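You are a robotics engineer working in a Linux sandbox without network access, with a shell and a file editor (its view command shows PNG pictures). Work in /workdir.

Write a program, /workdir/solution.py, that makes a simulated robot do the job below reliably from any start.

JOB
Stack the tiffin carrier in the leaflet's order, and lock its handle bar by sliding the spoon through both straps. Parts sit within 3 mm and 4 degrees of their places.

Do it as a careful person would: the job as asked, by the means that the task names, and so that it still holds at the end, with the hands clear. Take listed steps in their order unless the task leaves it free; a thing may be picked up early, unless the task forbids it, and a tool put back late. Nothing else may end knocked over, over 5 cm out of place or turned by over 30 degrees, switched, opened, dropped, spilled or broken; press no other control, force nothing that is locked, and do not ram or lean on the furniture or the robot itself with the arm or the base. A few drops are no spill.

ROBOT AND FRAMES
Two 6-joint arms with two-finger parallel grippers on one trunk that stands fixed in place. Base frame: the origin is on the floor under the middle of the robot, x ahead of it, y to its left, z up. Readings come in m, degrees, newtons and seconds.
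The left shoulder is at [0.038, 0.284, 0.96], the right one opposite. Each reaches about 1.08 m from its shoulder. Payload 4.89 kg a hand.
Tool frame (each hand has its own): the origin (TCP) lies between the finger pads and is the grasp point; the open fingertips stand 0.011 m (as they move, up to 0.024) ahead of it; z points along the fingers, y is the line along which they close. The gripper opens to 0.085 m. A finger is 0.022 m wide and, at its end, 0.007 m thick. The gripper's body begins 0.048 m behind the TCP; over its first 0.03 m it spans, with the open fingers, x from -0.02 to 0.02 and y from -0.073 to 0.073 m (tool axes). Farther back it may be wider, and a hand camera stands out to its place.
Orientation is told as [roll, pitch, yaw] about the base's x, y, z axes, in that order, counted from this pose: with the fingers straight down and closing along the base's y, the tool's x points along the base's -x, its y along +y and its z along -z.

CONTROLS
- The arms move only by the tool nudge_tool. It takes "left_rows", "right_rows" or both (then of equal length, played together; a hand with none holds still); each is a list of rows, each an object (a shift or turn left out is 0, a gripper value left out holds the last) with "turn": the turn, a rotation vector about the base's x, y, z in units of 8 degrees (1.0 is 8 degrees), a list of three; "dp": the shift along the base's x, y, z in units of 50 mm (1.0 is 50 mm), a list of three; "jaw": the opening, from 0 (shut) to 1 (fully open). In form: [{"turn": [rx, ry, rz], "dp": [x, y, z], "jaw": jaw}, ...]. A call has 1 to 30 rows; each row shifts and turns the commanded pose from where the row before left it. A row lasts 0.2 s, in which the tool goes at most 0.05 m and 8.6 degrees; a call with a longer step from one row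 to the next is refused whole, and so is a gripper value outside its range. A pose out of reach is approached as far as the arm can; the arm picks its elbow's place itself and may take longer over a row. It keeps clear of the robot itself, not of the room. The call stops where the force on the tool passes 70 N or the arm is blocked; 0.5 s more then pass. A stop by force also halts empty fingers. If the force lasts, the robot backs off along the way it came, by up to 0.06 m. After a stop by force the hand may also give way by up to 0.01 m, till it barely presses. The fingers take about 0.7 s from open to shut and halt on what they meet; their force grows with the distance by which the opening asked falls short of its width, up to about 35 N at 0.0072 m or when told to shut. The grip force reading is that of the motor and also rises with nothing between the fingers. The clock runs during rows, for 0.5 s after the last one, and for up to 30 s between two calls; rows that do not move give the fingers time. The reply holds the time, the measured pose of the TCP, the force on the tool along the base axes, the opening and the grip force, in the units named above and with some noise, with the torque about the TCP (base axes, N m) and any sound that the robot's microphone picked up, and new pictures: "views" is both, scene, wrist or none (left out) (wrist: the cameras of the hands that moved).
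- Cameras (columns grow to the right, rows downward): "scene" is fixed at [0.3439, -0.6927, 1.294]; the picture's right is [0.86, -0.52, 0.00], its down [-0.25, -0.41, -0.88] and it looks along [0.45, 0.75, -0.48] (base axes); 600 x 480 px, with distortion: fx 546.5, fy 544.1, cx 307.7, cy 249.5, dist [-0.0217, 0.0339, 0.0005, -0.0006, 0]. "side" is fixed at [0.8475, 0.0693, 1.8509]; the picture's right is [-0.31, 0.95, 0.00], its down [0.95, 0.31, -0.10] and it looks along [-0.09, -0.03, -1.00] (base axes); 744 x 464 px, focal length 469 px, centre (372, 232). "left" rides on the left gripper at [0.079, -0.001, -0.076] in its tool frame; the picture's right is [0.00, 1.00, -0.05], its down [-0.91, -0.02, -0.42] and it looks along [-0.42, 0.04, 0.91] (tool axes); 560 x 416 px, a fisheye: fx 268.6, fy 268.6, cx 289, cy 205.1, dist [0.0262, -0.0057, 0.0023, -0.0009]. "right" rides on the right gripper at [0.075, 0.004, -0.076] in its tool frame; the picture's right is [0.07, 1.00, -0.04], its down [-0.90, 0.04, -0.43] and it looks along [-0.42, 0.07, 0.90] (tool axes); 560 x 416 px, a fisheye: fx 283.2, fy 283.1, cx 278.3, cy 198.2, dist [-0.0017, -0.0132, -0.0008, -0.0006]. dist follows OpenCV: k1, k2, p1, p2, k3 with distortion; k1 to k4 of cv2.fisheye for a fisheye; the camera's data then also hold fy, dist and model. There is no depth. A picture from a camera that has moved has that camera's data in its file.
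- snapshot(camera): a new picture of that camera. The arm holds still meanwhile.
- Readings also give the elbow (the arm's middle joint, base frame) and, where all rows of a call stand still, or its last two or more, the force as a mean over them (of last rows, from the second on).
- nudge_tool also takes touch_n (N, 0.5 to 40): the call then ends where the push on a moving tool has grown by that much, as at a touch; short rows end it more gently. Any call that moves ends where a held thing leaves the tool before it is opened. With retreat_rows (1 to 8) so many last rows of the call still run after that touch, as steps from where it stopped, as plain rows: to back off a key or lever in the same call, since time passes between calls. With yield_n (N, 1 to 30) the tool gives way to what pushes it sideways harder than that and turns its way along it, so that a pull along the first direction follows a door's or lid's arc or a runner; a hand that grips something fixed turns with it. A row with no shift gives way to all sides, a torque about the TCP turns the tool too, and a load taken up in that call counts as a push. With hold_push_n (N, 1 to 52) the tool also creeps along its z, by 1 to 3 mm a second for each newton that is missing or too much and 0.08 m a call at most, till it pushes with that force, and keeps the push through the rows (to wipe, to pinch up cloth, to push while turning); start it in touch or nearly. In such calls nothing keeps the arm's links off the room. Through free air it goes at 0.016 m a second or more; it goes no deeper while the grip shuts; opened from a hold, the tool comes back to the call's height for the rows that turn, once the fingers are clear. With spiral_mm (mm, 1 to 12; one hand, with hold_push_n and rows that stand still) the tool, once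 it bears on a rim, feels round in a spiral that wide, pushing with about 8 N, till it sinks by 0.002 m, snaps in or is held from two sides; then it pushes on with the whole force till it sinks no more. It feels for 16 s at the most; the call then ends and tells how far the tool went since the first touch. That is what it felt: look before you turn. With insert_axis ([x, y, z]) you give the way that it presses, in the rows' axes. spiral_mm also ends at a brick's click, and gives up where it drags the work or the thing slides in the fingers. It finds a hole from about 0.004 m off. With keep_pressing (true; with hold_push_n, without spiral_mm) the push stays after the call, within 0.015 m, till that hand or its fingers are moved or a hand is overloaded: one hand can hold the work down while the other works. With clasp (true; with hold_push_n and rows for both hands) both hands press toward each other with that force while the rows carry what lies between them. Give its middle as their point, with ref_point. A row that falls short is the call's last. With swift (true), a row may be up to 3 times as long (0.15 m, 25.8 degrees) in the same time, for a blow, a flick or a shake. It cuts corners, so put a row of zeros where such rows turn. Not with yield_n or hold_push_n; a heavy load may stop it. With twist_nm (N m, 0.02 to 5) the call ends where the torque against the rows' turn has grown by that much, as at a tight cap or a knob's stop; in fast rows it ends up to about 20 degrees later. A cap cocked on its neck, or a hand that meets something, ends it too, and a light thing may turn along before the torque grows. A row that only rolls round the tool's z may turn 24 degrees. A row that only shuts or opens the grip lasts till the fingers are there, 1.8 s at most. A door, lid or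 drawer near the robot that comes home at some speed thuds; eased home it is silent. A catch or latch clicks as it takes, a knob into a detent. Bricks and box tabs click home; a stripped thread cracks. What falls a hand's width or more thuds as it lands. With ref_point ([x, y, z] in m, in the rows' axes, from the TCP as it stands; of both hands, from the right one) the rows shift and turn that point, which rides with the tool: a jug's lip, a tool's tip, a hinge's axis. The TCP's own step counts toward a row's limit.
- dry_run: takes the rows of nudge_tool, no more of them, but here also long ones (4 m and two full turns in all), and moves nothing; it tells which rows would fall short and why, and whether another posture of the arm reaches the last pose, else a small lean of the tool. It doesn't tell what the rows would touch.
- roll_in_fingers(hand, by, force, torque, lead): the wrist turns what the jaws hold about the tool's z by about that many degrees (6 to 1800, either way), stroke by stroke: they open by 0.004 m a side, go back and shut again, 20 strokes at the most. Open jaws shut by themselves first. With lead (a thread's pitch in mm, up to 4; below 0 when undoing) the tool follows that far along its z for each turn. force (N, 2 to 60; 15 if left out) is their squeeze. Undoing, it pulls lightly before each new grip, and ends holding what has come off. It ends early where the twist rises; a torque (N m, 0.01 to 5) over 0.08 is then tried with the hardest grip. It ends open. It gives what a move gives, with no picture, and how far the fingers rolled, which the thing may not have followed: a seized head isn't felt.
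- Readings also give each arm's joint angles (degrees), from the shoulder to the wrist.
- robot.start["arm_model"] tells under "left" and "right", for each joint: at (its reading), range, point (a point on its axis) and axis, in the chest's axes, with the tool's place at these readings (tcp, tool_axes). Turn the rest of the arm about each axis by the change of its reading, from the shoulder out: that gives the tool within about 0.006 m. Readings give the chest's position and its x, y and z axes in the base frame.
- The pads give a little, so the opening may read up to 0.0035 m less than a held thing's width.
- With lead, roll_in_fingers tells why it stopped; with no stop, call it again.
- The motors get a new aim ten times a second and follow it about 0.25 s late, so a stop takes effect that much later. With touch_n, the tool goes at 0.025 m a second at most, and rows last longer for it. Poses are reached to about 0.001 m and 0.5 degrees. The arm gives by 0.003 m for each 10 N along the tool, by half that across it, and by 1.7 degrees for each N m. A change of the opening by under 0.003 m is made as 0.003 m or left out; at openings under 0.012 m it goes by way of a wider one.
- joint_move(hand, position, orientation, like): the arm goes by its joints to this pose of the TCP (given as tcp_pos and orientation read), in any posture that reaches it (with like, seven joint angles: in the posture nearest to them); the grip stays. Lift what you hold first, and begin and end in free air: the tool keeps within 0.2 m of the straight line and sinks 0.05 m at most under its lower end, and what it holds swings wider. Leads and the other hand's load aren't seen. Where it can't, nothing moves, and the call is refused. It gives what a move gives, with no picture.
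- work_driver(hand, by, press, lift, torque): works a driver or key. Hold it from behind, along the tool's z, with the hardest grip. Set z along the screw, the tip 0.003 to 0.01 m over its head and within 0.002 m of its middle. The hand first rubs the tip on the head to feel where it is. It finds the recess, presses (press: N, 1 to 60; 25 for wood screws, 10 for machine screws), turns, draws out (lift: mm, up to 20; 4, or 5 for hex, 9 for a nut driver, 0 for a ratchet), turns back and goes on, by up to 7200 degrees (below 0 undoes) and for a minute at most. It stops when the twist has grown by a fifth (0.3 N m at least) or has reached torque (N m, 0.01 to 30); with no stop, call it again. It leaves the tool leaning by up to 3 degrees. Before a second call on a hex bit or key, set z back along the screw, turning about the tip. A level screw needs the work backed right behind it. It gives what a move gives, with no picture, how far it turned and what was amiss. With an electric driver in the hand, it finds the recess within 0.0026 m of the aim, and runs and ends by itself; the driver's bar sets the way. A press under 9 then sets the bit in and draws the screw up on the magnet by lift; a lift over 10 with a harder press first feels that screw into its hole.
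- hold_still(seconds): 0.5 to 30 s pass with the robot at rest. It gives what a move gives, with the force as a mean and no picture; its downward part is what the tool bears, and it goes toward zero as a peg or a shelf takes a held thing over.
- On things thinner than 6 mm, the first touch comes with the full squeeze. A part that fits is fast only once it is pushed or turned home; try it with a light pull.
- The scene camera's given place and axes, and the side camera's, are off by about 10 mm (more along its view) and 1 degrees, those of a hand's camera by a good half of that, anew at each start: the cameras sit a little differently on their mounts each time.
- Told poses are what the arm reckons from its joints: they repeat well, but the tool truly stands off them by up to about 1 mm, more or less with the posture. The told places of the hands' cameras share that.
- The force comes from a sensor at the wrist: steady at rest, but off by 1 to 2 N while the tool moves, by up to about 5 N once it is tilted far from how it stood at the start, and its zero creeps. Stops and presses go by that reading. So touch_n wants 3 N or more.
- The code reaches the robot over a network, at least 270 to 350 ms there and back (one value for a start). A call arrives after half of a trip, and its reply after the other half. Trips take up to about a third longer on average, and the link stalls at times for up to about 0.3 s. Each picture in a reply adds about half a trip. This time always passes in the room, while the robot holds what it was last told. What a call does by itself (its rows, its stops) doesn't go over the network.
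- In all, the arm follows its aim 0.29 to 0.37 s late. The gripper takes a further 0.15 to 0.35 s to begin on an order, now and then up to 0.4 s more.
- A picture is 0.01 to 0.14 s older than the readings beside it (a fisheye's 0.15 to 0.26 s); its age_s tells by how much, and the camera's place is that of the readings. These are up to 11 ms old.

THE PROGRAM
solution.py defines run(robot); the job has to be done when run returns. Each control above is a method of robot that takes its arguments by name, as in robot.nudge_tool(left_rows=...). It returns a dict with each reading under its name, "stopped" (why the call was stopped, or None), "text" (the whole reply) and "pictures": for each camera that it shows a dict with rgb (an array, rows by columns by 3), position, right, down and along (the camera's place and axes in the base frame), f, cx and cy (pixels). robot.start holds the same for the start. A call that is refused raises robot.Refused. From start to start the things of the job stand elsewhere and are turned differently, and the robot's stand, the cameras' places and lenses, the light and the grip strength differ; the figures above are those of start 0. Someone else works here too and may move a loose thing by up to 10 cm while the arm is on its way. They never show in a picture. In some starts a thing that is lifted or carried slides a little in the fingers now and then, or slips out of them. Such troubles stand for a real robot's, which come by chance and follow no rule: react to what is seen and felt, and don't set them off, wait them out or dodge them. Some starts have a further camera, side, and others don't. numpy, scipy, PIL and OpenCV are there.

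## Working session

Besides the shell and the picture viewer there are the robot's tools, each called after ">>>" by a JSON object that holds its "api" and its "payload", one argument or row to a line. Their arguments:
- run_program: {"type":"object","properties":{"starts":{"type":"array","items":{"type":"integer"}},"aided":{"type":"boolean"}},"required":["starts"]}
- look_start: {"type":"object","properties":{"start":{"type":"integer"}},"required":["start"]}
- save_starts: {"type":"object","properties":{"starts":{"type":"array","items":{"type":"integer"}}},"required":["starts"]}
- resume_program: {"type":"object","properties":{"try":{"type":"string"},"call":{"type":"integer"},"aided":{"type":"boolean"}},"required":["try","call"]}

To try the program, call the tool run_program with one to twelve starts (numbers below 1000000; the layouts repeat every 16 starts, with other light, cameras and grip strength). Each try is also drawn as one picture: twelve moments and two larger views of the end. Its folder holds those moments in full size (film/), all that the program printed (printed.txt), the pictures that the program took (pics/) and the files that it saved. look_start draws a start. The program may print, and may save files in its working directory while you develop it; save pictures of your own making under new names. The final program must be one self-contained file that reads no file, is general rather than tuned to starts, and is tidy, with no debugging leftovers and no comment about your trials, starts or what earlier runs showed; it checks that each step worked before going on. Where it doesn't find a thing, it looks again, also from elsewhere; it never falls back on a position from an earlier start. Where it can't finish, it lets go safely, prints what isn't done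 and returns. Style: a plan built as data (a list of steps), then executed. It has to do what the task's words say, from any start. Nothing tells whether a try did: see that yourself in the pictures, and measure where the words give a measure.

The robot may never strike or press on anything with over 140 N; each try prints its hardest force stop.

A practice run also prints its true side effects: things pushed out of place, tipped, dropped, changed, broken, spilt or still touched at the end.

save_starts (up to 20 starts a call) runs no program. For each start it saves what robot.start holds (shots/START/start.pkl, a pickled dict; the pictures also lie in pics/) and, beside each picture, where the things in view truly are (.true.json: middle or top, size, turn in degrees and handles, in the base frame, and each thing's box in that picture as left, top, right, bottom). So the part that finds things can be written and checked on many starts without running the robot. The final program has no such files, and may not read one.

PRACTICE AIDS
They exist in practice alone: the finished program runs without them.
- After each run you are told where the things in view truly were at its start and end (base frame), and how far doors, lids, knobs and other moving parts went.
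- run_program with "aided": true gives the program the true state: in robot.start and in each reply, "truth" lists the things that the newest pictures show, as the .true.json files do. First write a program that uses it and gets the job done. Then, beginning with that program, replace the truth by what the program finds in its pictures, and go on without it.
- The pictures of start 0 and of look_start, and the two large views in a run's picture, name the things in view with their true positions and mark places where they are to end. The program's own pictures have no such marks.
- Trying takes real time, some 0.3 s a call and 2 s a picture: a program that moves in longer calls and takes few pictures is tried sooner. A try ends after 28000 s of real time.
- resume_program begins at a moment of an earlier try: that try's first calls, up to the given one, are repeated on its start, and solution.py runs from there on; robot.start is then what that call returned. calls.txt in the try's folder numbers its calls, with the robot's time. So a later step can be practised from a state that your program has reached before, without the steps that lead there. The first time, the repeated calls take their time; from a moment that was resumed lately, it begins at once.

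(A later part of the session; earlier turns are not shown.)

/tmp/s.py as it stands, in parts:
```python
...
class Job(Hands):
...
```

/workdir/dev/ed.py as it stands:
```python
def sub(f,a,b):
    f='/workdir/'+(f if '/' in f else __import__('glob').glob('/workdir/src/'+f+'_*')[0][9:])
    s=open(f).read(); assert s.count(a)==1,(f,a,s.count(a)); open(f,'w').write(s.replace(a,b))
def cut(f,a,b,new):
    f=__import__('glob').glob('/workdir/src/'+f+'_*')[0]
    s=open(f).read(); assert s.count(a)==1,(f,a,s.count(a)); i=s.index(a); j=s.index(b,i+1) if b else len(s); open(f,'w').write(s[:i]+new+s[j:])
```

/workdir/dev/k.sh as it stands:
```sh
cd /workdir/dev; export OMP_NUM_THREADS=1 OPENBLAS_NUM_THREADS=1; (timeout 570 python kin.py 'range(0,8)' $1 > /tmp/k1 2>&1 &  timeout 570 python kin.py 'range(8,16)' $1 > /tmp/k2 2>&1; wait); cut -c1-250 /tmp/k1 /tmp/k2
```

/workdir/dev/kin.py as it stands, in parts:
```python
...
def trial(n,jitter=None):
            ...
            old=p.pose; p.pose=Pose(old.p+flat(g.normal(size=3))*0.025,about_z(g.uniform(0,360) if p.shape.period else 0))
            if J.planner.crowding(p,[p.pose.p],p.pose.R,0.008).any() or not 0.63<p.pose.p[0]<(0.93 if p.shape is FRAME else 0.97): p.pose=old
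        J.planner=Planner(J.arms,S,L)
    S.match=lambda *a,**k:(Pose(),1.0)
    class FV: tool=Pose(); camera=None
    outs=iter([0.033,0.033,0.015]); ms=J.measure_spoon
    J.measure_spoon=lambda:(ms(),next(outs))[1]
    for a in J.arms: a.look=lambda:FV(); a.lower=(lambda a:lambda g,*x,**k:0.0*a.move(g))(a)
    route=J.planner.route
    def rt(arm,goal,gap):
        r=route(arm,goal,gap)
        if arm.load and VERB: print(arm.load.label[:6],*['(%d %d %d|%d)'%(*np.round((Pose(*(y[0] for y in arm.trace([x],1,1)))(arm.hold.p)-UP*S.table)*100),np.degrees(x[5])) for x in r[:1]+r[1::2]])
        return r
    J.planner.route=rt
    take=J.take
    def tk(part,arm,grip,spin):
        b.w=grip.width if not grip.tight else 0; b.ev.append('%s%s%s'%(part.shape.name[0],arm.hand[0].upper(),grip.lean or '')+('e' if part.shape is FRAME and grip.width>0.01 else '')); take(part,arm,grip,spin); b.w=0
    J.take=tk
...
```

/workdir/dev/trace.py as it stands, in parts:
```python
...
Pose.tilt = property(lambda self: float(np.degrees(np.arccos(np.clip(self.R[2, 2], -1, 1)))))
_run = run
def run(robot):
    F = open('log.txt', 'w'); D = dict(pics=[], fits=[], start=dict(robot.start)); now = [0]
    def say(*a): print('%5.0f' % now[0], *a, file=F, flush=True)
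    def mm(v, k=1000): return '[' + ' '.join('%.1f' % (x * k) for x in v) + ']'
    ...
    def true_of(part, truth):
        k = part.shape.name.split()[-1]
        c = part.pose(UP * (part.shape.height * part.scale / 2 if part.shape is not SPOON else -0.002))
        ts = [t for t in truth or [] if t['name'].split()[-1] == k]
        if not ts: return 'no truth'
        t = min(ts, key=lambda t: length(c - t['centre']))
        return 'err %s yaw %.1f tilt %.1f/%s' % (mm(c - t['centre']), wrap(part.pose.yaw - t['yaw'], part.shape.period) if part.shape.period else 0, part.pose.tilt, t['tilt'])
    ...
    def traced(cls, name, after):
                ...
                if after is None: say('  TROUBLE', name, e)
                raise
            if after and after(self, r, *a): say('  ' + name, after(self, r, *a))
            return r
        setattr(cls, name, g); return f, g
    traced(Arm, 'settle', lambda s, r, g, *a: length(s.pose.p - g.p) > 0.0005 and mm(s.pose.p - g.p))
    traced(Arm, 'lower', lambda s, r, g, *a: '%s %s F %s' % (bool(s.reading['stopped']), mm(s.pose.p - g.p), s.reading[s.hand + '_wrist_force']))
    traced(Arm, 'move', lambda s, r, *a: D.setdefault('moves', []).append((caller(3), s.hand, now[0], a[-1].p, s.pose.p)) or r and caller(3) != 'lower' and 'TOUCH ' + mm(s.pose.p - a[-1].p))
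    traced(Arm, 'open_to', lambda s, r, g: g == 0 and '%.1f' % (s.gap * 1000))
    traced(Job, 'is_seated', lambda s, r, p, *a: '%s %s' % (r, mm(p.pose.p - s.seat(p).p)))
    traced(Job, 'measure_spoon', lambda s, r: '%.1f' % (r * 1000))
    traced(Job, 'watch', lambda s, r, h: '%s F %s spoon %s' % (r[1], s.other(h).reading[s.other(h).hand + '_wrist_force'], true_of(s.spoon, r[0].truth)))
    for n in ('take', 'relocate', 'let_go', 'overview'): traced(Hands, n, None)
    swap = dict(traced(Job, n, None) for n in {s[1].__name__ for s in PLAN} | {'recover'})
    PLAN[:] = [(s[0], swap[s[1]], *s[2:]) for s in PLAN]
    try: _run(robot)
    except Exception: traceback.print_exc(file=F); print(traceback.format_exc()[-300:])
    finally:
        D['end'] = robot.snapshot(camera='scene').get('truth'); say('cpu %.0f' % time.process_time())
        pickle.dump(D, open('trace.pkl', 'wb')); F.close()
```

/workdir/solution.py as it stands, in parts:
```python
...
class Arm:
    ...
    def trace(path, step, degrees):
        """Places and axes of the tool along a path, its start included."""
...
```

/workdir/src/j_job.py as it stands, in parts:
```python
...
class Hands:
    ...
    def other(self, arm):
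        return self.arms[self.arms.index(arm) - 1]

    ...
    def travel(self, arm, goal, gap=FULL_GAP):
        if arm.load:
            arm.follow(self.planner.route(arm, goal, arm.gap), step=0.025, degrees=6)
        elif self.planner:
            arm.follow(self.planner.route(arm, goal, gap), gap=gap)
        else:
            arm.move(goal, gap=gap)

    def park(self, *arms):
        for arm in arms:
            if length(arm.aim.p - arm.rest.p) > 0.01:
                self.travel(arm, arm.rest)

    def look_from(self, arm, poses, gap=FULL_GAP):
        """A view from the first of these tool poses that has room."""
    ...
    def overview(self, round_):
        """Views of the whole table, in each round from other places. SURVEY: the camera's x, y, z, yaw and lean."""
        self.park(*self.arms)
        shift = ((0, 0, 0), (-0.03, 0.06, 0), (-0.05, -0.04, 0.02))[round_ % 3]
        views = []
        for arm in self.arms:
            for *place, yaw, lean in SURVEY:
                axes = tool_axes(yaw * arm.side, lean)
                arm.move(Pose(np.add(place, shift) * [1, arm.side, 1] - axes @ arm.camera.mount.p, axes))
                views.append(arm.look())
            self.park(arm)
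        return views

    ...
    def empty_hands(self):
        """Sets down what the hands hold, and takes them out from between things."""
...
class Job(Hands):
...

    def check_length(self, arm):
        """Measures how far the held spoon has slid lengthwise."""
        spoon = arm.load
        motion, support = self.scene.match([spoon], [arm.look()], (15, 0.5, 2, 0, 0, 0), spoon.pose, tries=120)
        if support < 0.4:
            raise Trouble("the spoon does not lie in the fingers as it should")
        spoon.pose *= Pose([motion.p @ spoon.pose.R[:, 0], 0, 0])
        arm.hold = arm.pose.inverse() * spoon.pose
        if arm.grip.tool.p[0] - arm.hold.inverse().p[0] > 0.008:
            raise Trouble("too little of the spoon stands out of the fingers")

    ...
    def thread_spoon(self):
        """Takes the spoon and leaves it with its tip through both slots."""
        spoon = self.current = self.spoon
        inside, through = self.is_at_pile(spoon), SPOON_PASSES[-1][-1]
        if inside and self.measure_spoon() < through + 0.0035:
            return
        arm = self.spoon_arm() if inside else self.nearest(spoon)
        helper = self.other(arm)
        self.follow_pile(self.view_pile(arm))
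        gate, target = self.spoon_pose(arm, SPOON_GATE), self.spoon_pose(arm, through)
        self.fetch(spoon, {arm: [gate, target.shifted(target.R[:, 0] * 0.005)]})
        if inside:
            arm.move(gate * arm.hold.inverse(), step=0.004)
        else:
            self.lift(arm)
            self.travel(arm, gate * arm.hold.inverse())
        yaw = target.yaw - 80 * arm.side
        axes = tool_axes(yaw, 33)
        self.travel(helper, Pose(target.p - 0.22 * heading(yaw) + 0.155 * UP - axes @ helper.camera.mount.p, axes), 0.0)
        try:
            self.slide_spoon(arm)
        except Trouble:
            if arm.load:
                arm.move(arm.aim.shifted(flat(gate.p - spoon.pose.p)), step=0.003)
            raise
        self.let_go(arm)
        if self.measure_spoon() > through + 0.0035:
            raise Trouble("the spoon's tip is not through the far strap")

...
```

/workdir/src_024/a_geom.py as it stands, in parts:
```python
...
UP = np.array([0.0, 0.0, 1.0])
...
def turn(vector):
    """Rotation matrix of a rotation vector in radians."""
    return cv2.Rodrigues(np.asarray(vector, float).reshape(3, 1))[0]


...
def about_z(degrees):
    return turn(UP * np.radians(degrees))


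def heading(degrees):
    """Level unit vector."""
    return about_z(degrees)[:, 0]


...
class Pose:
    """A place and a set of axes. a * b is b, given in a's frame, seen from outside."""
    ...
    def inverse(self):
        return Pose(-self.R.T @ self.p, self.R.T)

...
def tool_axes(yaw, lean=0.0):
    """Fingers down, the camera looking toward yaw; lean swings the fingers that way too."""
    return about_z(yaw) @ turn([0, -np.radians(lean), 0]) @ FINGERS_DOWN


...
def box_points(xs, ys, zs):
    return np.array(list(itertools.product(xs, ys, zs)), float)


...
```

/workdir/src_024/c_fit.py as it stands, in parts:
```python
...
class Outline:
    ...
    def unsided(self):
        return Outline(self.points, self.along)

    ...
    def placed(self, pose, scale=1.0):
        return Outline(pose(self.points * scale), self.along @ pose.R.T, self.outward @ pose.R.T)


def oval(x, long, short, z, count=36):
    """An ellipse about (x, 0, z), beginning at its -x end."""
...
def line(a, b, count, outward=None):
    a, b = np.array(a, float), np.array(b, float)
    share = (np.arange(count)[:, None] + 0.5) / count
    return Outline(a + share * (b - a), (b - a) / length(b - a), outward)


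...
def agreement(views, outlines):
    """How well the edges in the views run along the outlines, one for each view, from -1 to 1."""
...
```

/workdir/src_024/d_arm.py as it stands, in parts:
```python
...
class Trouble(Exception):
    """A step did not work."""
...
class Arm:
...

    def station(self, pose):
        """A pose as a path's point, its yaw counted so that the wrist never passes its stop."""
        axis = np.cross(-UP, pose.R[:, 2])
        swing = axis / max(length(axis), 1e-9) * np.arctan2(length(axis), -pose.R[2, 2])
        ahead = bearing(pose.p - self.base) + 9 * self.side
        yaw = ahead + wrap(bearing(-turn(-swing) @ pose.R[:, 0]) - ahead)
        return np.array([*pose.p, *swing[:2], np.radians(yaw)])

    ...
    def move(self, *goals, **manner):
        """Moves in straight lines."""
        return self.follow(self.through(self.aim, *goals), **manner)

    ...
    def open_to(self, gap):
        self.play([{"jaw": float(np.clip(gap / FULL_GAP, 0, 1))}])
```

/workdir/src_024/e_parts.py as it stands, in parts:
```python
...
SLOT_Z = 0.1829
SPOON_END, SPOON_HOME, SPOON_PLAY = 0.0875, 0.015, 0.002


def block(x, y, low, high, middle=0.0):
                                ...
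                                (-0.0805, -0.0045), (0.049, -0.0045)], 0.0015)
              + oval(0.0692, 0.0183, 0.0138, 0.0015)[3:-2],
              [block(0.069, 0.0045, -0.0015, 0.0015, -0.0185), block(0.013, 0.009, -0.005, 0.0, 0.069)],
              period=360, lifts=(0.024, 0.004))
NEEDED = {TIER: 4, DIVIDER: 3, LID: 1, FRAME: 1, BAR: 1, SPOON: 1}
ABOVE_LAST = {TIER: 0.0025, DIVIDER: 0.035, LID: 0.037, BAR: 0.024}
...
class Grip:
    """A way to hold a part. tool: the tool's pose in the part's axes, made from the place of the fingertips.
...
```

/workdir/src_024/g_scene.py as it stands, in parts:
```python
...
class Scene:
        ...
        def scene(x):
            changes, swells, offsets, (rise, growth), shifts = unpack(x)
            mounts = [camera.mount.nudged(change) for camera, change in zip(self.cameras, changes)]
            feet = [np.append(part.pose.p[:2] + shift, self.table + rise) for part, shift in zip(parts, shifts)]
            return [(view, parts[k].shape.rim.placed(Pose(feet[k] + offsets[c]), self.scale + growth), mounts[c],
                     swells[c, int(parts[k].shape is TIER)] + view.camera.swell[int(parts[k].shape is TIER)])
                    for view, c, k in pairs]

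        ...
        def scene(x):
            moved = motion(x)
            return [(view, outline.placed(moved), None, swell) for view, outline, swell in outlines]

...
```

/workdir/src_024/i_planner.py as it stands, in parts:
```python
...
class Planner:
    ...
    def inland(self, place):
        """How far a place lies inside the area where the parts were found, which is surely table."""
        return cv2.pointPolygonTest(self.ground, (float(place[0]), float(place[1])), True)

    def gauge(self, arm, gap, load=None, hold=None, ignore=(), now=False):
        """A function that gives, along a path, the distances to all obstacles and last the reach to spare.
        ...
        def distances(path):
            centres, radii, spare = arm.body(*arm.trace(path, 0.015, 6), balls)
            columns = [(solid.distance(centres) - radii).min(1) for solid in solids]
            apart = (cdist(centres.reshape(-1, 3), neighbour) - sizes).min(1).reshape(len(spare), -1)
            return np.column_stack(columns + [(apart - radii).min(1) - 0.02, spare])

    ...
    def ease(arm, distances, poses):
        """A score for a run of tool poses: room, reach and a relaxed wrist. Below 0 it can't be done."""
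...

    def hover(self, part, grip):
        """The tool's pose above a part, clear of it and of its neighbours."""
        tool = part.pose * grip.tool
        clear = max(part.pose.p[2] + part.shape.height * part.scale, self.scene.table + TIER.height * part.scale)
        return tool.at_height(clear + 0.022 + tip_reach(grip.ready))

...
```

```bash
cd /workdir/dev && python - <<'E'
from ed import *
sub('e','SPOON_END, SPOON_HOME, SPOON_PLAY = 0.0875, 0.015, 0.002\n','SPOON_END, SPOON_HOME, SPOON_PLAY = 0.0875, 0.015, 0.002\nBOWL_X, BOWL_HALF_LENGTH = 0.0692, 0.0183\n')
sub('e','oval(0.0692, 0.0183, 0.0138, 0.0015)','oval(BOWL_X, BOWL_HALF_LENGTH, 0.0138, 0.0015)')
sub('e','0.0, 0.069)],','0.0, BOWL_X)],')
sub('e','NEEDED = {','''BOWL_PROFILE = (oval(BOWL_X, BOWL_HALF_LENGTH, 0.0065, 0)[1:18] + line([0.052, 0, 0], [0.086, 0, 0], 12)).placed(
    Pose(UP * 0.0015, turn([np.pi / 2, 0, 0]))).unsided()
OVERTURNED = Pose(R=turn([np.pi, 0, 0]))
NEEDED = {''')
sub('i','''    def hover(self, part, grip):''','''    def meeting(self, giver, taker):
        """Where the spoon can pass to a hand that comes at its underside: the giver's pose and the taker's grip."""
        def apart_from_other_arm(distances):
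            return lambda path: np.delete(distances(path), -2, axis=1)

        giving = apart_from_other_arm(self.gauge(giver, giver.grip.ready, giver.load, giver.hold, now=True))
        taking = apart_from_other_arm(self.gauge(taker, TAKE_OVER[0].ready, ignore=[giver.load], now=True))
        for height in (0.16, 0.22, 0.28, 0.34):
            places = box_points(np.arange(0.64, 0.78, 0.04), np.arange(-0.32, 0.33, 0.08), [self.scene.table + height])
            options = []
            for place, yaw, lean, roll in itertools.product(places, range(45, 136, 15), (65, 90), range(0, 360, 90)):
                pose = Pose(place, tool_axes(-yaw * giver.side, lean) @ about_z(roll))
                give = self.ease(giver, giving, [pose * BACK_OFF, pose])
                for grip in TAKE_OVER if give > 0 else ():
                    tool = pose * giver.hold * OVERTURNED * grip.tool
                    take = self.ease(taker, taking, [tool * BACK_OFF, tool])
                    if take > 0:
                        options.append((give + take + 3 * min(self.inland(place), 0.08), (pose, grip)))
            if options:
                return max(options, key=lambda option: option[0])[1]
        raise Trouble("the hands have no room to meet")

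    def hover(self, part, grip):''')
open('/workdir/src/e_parts.py','a').write('''

TAKE_OVER = [Grip(0, yaw, np.array([0.0, 0, -0.004]), 0.03, 0.0085, blind=True) for yaw in (0, 180)]
BACK_OFF = Pose(UP * -0.05)
''')
sub('j','''    def check_length(self, arm):''','''    def is_upside_down(self, arm):
        """Looks edge on at the bowl of the spoon that an arm holds."""
        spoon, helper = arm.load, self.other(arm)
        bowl = spoon.pose([BOWL_X * spoon.scale, 0, 0])
        view = self.look_from(helper, [helper.with_eye_at(bowl - away * heading(yaw), yaw, 40)
                                       for away in (0.22, 0.26) for yaw in np.array([20, 35, 5]) * arm.side])
        self.check_length(arm)
        shifts = box_points(np.arange(-0.004, 0.0041, 0.001), [0], np.arange(-0.006, 0.0061, 0.0005))
        up, down = (max(agreement([view], [BOWL_PROFILE.placed(spoon.pose * Pose(shift) * way, spoon.scale)])
                        for shift in shifts) for way in (Pose(), OVERTURNED))
        return down > up + 0.04

    def turn_over(self, giver):
        """Passes the spoon to the other hand, which takes it from its underside and lays it down."""
        spoon, taker = giver.load, self.other(giver)
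        self.park(taker)
        pose, grip = self.planner.meeting(giver, taker)
        self.travel(giver, pose)
        tool = spoon.pose * OVERTURNED * grip.tool
        self.travel(taker, tool * BACK_OFF, grip.ready)
        taker.move(tool, step=0.005, touch=6.0)
        taker.open_to(0.0)
        if abs(taker.gap - grip.width) < 0.003:
            taker.load, taker.hold, taker.grip = spoon, grip.tool.inverse(), grip
            giver.load = giver.grip = None
            spoon.pose *= OVERTURNED
        empty = giver if taker.load else taker
        empty.open_to(grip.ready)
        empty.move(empty.aim * BACK_OFF, step=0.01)
        self.empty_hands()

    def check_length(self, arm):''')
sub('j','''        yaw = target.yaw - 80 * arm.side
        axes = tool_axes(yaw, 33)
        self.travel(helper, Pose(target.p - 0.22 * heading(yaw) + 0.155 * UP - axes @ helper.camera.mount.p, axes), 0.0)
''','''        if self.is_upside_down(arm):
            self.turn_over(arm)
            raise Trouble("the spoon was upside down and had to be turned over first")
        yaw = target.yaw - 80 * arm.side
        self.travel(helper, helper.with_eye_at(target.p - 0.22 * heading(yaw) + 0.155 * UP, yaw, 33), 0.0)
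''')
sub('j','''                axes = tool_axes(yaw * arm.side, lean)
                arm.move(Pose(np.add(place, shift) * [1, arm.side, 1] - axes @ arm.camera.mount.p, axes))
''','''                arm.move(arm.with_eye_at(np.add(place, shift) * [1, arm.side, 1], yaw * arm.side, lean))
''')
sub('d','''    def station(self, pose):''','''    def with_eye_at(self, place, yaw, lean):
        """The tool's pose that brings its camera to a place."""
        axes = tool_axes(yaw, lean)
        return Pose(place - axes @ self.camera.mount.p, axes)

    def station(self, pose):''')
sub('dev/kin.py','''    route=J.planner.route
''','''    flips=iter([True]*int(os.environ.get('FLIP',0))+[False]*9); iud=J.is_upside_down
    globals()['agreement']=lambda *a:0
    J.is_upside_down=lambda a:(iud(a),next(flips))[1]
    meet=J.planner.meeting
    def mt(g,t):
        r=meet(g,t); b.ev.append('MEET %s %s'%((r[0].p-UP*S.table).round(2),r[0].R[:,2].round(2))); b.w=0.0085; return r
    J.planner.meeting=mt
    route=J.planner.route
''')
sub('dev/kin.py','''            f(J,*a)
''','''            try: f(J,*a)
            except Trouble as e:
                if 'upside' not in str(e): raise
                b.w=0; J.park(*J.arms); f(J,*a)
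''')
E
export OMP_NUM_THREADS=1; (FLIP=1 V=1 python kin.py '[10]' > /tmp/a 2>&1 & FLIP=1 V=1 python kin.py '[6]' > /tmp/b 2>&1; wait); tail -n 6 /tmp/a /tmp/b
```

```text
==> /tmp/a <==
    up, down = (max(agreement([view], [BOWL_PROFILE.placed(spoon.pose * Pose(shift) * way, spoon.scale)])
                    ~~~~~~~~~^^^^^^^^^^^^^^^^^^^^^^^^^^^^^^^^^^^^^^^^^^^^^^^^^^^^^^^^^^^^^^^^^^^^^^^^^^^^
  File "/workdir/src/c_fit.py", line 66, in agreement
    pixels = view.project(outline.points)
             ^^^^^^^^^^^^
AttributeError: 'FV' object has no attribute 'project'

==> /tmp/b <==
    up, down = (max(agreement([view], [BOWL_PROFILE.placed(spoon.pose * Pose(shift) * way, spoon.scale)])
                    ~~~~~~~~~^^^^^^^^^^^^^^^^^^^^^^^^^^^^^^^^^^^^^^^^^^^^^^^^^^^^^^^^^^^^^^^^^^^^^^^^^^^^
  File "/workdir/src/c_fit.py", line 66, in agreement
    pixels = view.project(outline.points)
             ^^^^^^^^^^^^
AttributeError: 'FV' object has no attribute 'project'
```

```bash
cd /workdir/dev && sed -i "s/globals()\['agreement'\]=lambda \*a:0/sys.modules['load'].agreement=lambda *a:0/" kin.py; FLIP=1 sh k.sh >/dev/null; cat /tmp/k1 /tmp/k2 | sed -E 's/\] .* hL[0-9]*\^/]/' | cut -c1-220
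```

```text
0 [0.75 0.07] sR^ MEET [0.68 0.32 0.22] [ 0.23  0.88 -0.42]^ sL^ | 203 calls 466 s cpu 33
1 [0.76 0.05] sR^ MEET [0.68 0.   0.22] [ 0.    0.91 -0.42] FAIL slide the spoon through both straps: the left arm has no free way | 166 calls 355 s cpu 63
2 [0.74 0.09] sR^ MEET [0.68 0.32 0.22] [ 0.23  0.88 -0.42]^ sL^ | 205 calls 470 s cpu 32
3 [0.717 0.094] sR^ MEET [0.76 0.24 0.22] [-0.23  0.88 -0.42] FAIL slide the spoon through both straps: the left arm has no free way | 149 calls 337 s cpu 54
4 [0.72 0.11] sR^ MEET [0.68 0.32 0.22] [ 0.23  0.88 -0.42]^ sL^ | 205 calls 475 s cpu 37
5 [ 0.78 -0.04] sR^ MEET [0.76 0.24 0.22] [-0.23  0.88 -0.42] FAIL slide the spoon through both straps: the left arm has no free way | 160 calls 356 s cpu 60
6 [ 0.72 -0.1 ] sR^ MEET [0.76 0.16 0.22] [-0.23  0.88 -0.42] FAIL slide the spoon through both straps: the left arm has no free way | 174 calls 385 s cpu 55
7 [ 0.724 -0.031] sR^ MEET [0.76 0.24 0.22] [-0.23  0.88 -0.42] FAIL slide the spoon through both straps: the left arm has no free way | 149 calls 344 s cpu 56
8 [0.75 0.07] sR^ MEET [ 0.72 -0.16  0.22] [-0.5   0.87 -0.  ]^ sR^ | 214 calls 490 s cpu 44
9 [0.79 0.01] sR^ MEET [0.72 0.24 0.22] [ 0.    0.91 -0.42] FAIL slide the spoon through both straps: the left arm has no free way | 157 calls 346 s cpu 59
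10 [0.79 0.01] sR^ MEET [0.72 0.24 0.22] [ 0.    0.91 -0.42] FAIL slide the spoon through both straps: the left arm has no free way | 158 calls 351 s cpu 56
11 [0.8 0. ] sR^ MEET [0.72 0.24 0.22] [ 0.    0.91 -0.42] FAIL slide the spoon through both straps: the left arm has no free way | 161 calls 366 s cpu 59
12 [ 0.74 -0.09] sR^ MEET [0.76 0.16 0.22] [-0.23  0.88 -0.42] FAIL slide the spoon through both straps: the left arm has no free way | 160 calls 357 s cpu 58
13 [0.78 0.03] sR^ MEET [0.72 0.32 0.22] [ 0.    0.91 -0.42] FAIL slide the spoon through both straps: the left arm has no free way | 181 calls 393 s cpu 59
14 [0.76 0.05] sR^ MEET [0.68 0.32 0.22] [ 0.23  0.88 -0.42]^ sL^ | 214 calls 478 s cpu 38
15 [0.8 0. ] sR^ MEET [ 0.72 -0.16  0.22] [-0.26  0.97 -0.  ]^ sR^ | 216 calls 488 s cpu 33
```

```bash
cd /workdir/dev && python - <<'E'
from ed import *
sub('i','''            for place, yaw, lean, roll in itertools.product(places, range(45, 136, 15), (65, 90), range(0, 360, 90)):
                pose = Pose(place, tool_axes(-yaw * giver.side, lean) @ about_z(roll))
                give = self.ease(giver, giving, [pose * BACK_OFF, pose])''','''            for place, yaw, roll in itertools.product(places, (50, 65, 115, 130), range(0, 360, 90)):
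                pose = Pose(place, tool_axes(-yaw * giver.side, 90) @ about_z(roll))
                give = self.ease(giver, giving, [giver.rest, pose * BACK_OFF, pose])''')
sub('i','[tool * BACK_OFF, tool]','[taker.rest, tool * BACK_OFF, tool]')
sub('dev/kin.py',"r[0].R[:,2].round(2)))","str(r[0].R[:,2].round(2))+str(r[0].R[:,0].round(1))))")
E
FLIP=1 sh k.sh >/dev/null; cat /tmp/k1 /tmp/k2 | sed -E 's/\] .* hL[0-9]*\^/]/' | cut -c1-220
```

```text
/workdir/src/d_arm.py:126: UserWarning: Gimbal lock detected. Setting third angle to zero since it is not possible to uniquely determine all angles.
  stopped, rows = self.play(rows[:30], **options), rows[30:]
/workdir/src/d_arm.py:163: UserWarning: Gimbal lock detected. Setting third angle to zero since it is not possible to uniquely determine all angles.
  self.play([{"jaw": float(np.clip(gap / FULL_GAP, 0, 1))}])
0 [0.75 0.07] sR^ MEET [0.68 0.24 0.22] [ 0.42  0.91 -0.  ][-0. -0. -1.]^ sL^ | 203 calls 463 s cpu 33
1 [0.76 0.05] sR^ MEET [ 0.72 -0.16  0.22] [-0.42  0.91 -0.  ][-0.9 -0.4 -0. ]^ sR^ | 209 calls 467 s cpu 43
2 [0.74 0.09] sR^ MEET [0.68 0.24 0.22] [ 0.42  0.91 -0.  ][-0. -0. -1.]^ sL^ | 205 calls 468 s cpu 34
3 [0.717 0.094] sR^ MEET [0.68 0.24 0.22] [ 0.42  0.91 -0.  ][-0. -0. -1.]^ sL^ | 194 calls 450 s cpu 37
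4 [0.72 0.11] sR^ MEET [0.68 0.32 0.22] [ 0.42  0.91 -0.  ][-0. -0. -1.]^ sL^ | 205 calls 476 s cpu 37
5 [ 0.78 -0.04] sR^ MEET [ 0.72 -0.24  0.22] [-0.42  0.91 -0.  ][-0.9 -0.4 -0. ]^ sR^ | 202 calls 463 s cpu 34
6 [ 0.72 -0.1 ] sR^ MEET [0.68 0.16 0.22] [ 0.42  0.91 -0.  ][-0. -0. -1.]^ sL^ | 219 calls 498 s cpu 38
7 [ 0.724 -0.031] sR^ MEET [ 0.68 -0.24  0.22] [-0.42  0.91 -0.  ][-0.9 -0.4 -0. ]^ sR^ | 192 calls 455 s cpu 36
8 [0.75 0.07] sR^ MEET [ 0.68 -0.08  0.22] [-0.42  0.91 -0.  ][-0.9 -0.4 -0. ]^ sR^ | 214 calls 490 s cpu 45
9 [0.79 0.01] sR^ MEET [0.72 0.24 0.22] [ 0.42  0.91 -0.  ][ 0.9 -0.4  0. ]^ sL^ | 203 calls 465 s cpu 39
10 [0.79 0.01] sR^ MEET [0.72 0.24 0.22] [ 0.42  0.91 -0.  ][ 0.9 -0.4  0. ]^ sL^ | 204 calls 471 s cpu 36
11 [0.8 0. ] sR^ MEET [0.72 0.24 0.22] [ 0.42  0.91 -0.  ][ 0.9 -0.4  0. ]^ sL^ | 207 calls 486 s cpu 38
12 [ 0.74 -0.09] sR^ MEET [ 0.68 -0.24  0.22] [-0.42  0.91 -0.  ][-0.9 -0.4 -0. ]^ sR^ | 205 calls 470 s cpu 41
13 [0.78 0.03] sR^ MEET [0.72 0.24 0.22] [ 0.42  0.91 -0.  ][ 0.9 -0.4  0. ]^ sL^ | 227 calls 513 s cpu 38
/workdir/src/d_arm.py:126: UserWarning: Gimbal lock detected. Setting third angle to zero since it is not possible to uniquely determine all angles.
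  stopped, rows = self.play(rows[:30], **options), rows[30:]
/workdir/src/d_arm.py:163: UserWarning: Gimbal lock detected. Setting third angle to zero since it is not possible to uniquely determine all angles.
  self.play([{"jaw": float(np.clip(gap / FULL_GAP, 0, 1))}])
14 [0.76 0.05] sR^ MEET [0.68 0.32 0.22] [ 0.42  0.91 -0.  ][-0. -0. -1.]^ sL^ | 214 calls 478 s cpu 39
15 [0.8 0. ] sR^ MEET [ 0.72 -0.16  0.22] [-0.42  0.91 -0.  ][-0.9 -0.4 -0. ]^ sR^ | 216 calls 486 s cpu 35
```

```bash
cd /workdir/dev && python - <<'E'
from ed import *
sub('dev/trace.py','''    for n in ('take', 'relocate',''','''    global agreement
    _ag = agreement; AG = []
    def agreement(*a): AG.append(_ag(*a)); return AG[-1]
    _iud = Job.is_upside_down; forced = iter([True] * FORCE_FLIP + [False] * 99)
    def iud(self, arm):
        AG.clear(); r = _iud(self, arm); n = len(AG) // 2
        say('  upside', r, 'up %.2f down %.2f' % (max(AG[:n]), max(AG[n:])), true_of(self.spoon, D['pics'][-2][4]))
        return r or next(forced)
    Job.is_upside_down = iud
    traced(Job, 'turn_over', None)
    traced(Planner, 'meeting', lambda s, r, *a: mm(r[0].p) + mm(r[0].R[:, 2], 1) + mm(r[0].R[:, 0], 1))
    for n in ('take', 'relocate',''')
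sub('dev/trace.py','_run = run\n','_run = run\nFORCE_FLIP = 0\n')
sub('dev/trace.py',"""g == 0 and '%.1f' % (s.gap * 1000))""","""g == 0 and '%.1f %s' % (s.gap * 1000, s.reading[s.hand + '_wrist_force']))""")
E
cd .. && (cat src/*.py dev/trace.py; echo "FORCE_FLIP = 1") > solution.py
```

```text
(no output)
```

>>> {"api": "run_program", "payload": {
  "starts": [243,247],
  "aided": true
}}

```text
start 243: the program ran to its end; ended at 1138 s after 486 calls; force stops 0; side effects: none; picture: runs/027_start243/film.png
truly, at the start (base frame, m): tiffin carrier frame middle [0.717, 0.094, 0.843], turned -90.0 degrees; tomato rice tier middle [0.743, 0.423, 0.767], turned -148.0 degrees; divider plate middle [0.885, 0.267, 0.75], turned 17.0 degrees; lemon rice tier middle [0.733, -0.126, 0.767], turned 172.0 degrees; divider plate middle [0.915, 0.385, 0.75], turned -86.0 degrees; green beans tier middle [0.695, 0.298, 0.767], turned 107.0 degrees; divider plate middle [0.887, -0.101, 0.75], turned -86.0 degrees; curd rice tier middle [0.878, 0.069, 0.767], turned 168.0 degrees; tiffin carrier lid middle [0.971, -0.228, 0.757], turned -99.0 degrees; handle bar middle [1.022, 0.508, 0.762], turned -60.0 degrees; locking spoon middle [0.812, -0.333, 0.767], turned 150.0 degrees; wooden spoon rest middle [0.815, -0.336, 0.756], turned 135.0 degrees
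truly, at the end (base frame, m): tiffin carrier frame middle [0.717, 0.094, 0.843], turned -90.0 degrees; tomato rice tier middle [0.718, 0.094, 0.77], turned 106.0 degrees; divider plate middle [0.718, 0.094, 0.788], turned -14.0 degrees; lemon rice tier middle [0.718, 0.095, 0.807], turned -129.0 degrees; divider plate middle [0.717, 0.093, 0.864], turned -147.0 degrees; green beans tier middle [0.718, 0.093, 0.845], turned 34.0 degrees; divider plate middle [0.717, 0.094, 0.826], turned -57.0 degrees; curd rice tier middle [0.718, 0.094, 0.883], turned 91.0 degrees; tiffin carrier lid middle [0.717, 0.095, 0.911], turned -53.0 degrees; handle bar middle [0.718, 0.093, 0.94], turned -90.0 degrees; locking spoon middle [0.717, 0.11, 0.929], turned 90.0 degrees
Could not put on the lid: the lid slipped out of the fingers.
Could not slide the spoon through both straps: the spoon was upside down and had to be turned over first.
Could not slide the spoon through both straps: the spoon does not lie in the straps.
Could not slide the spoon through both straps: the spoon does not lie in the straps.
Could not slide the spoon through both straps: the spoon does not lie in the straps.
The tiffin carrier is stacked and locked.

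start 247: the program ran to its end; ended at 1095 s after 455 calls; force stops 0; side effects: none; picture: runs/027_start247/film.png
truly, at the start (base frame, m): tiffin carrier frame middle [0.724, -0.031, 0.846], turned 99.0 degrees; tomato rice tier middle [0.728, 0.123, 0.767], turned -17.0 degrees; divider plate middle [0.858, 0.046, 0.75], turned 97.0 degrees; lemon rice tier middle [0.691, 0.31, 0.767], turned -108.0 degrees; divider plate middle [0.899, 0.224, 0.75], turned 42.0 degrees; green beans tier middle [0.667, -0.276, 0.767], turned 103.0 degrees; divider plate middle [0.89, -0.076, 0.75], turned -37.0 degrees; curd rice tier middle [0.758, -0.18, 0.767], turned 0.0 degrees; tiffin carrier lid middle [0.925, -0.204, 0.757], turned 11.0 degrees; handle bar middle [0.769, 0.439, 0.762], turned -80.0 degrees; locking spoon middle [0.73, -0.396, 0.766], turned -162.0 degrees; wooden spoon rest middle [0.732, -0.396, 0.755], turned -162.0 degrees
truly, at the end (base frame, m): tiffin carrier frame middle [0.759, -0.051, 0.846], turned 90.0 degrees; tomato rice tier middle [0.759, -0.051, 0.77], turned -78.0 degrees; divider plate middle [0.759, -0.052, 0.828], turned 65.0 degrees; lemon rice tier middle [0.76, -0.052, 0.809], turned 172.0 degrees; divider plate middle [0.76, -0.05, 0.867], turned -4.0 degrees; green beans tier middle [0.76, -0.05, 0.847], turned 177.0 degrees; divider plate middle [0.759, -0.052, 0.789], turned -23.0 degrees; curd rice tier middle [0.76, -0.05, 0.886], turned 73.0 degrees; tiffin carrier lid middle [0.759, -0.05, 0.914], turned 71.0 degrees; handle bar middle [0.76, -0.051, 0.944], turned -90.0 degrees; locking spoon middle [0.76, -0.067, 0.931], turned -90.0 degrees; wooden spoon rest middle [0.732, -0.396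, 0.755], turned -162.0 degrees
Could not stand the frame within reach: the frame is not where it was.
Could not slide the spoon through both straps: the spoon was upside down and had to be turned over first.
Could not slide the spoon through both straps: the spoon was upside down and had to be turned over first.
The tiffin carrier is stacked and locked.
```

```bash
cd /workdir; ls; ls runs | tail -20; grep -n upside runs/027_start24*/log.txt; wc -l src/*.py
```

```text
dev
pics
runs
shots
solution.py
src
src_014
src_016
src_022b
src_024
start0
023_start232
023_start235
023_start237
023_start239
024_start1009
024_start1010
024_start1011
024_start1013
024_start1014
024_start1016
024_start1017
024_start1018
024_start1020
024_start1021
024_start1022
024_start1023
025_start1018
026_start1010
027_start243
027_start247
runs/027_start243/log.txt:152:  669   upside False up 0.64 down 0.47 err [0.2 0.7 -1.0] yaw -0.5 tilt 0.2/1
runs/027_start243/log.txt:158:  735   TROUBLE thread_spoon the spoon was upside down and had to be turned over first
runs/027_start243/log.txt:169:  831   upside False up 0.30 down 0.32 err [0.6 -0.0 -2.4] yaw 0.3 tilt 0.2/180
runs/027_start247/log.txt:158:  694   upside False up 0.65 down 0.48 err [0.2 0.7 -1.8] yaw -0.5 tilt 0.3/1
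runs/027_start247/log.txt:164:  753   TROUBLE thread_spoon the spoon was upside down and had to be turned over first
runs/027_start247/log.txt:175:  855   upside True up 0.38 down 0.49 err [0.8 0.0 -2.4] yaw 0.3 tilt 0.3/180
runs/027_start247/log.txt:181:  913   TROUBLE thread_spoon the spoon was upside down and had to be turned over first
runs/027_start247/log.txt:192: 1017   upside False up 0.65 down 0.47 err [0.3 1.7 -1.6] yaw -0.3 tilt 0.1/1
  159 src/a_geom.py
  108 src/b_view.py
  149 src/c_fit.py
  163 src/d_arm.py
  123 src/e_parts.py
   51 src/f_chart.py
  217 src/g_scene.py
   66 src/h_leaflet.py
  165 src/i_planner.py
  584 src/j_job.py
 1785 total
```

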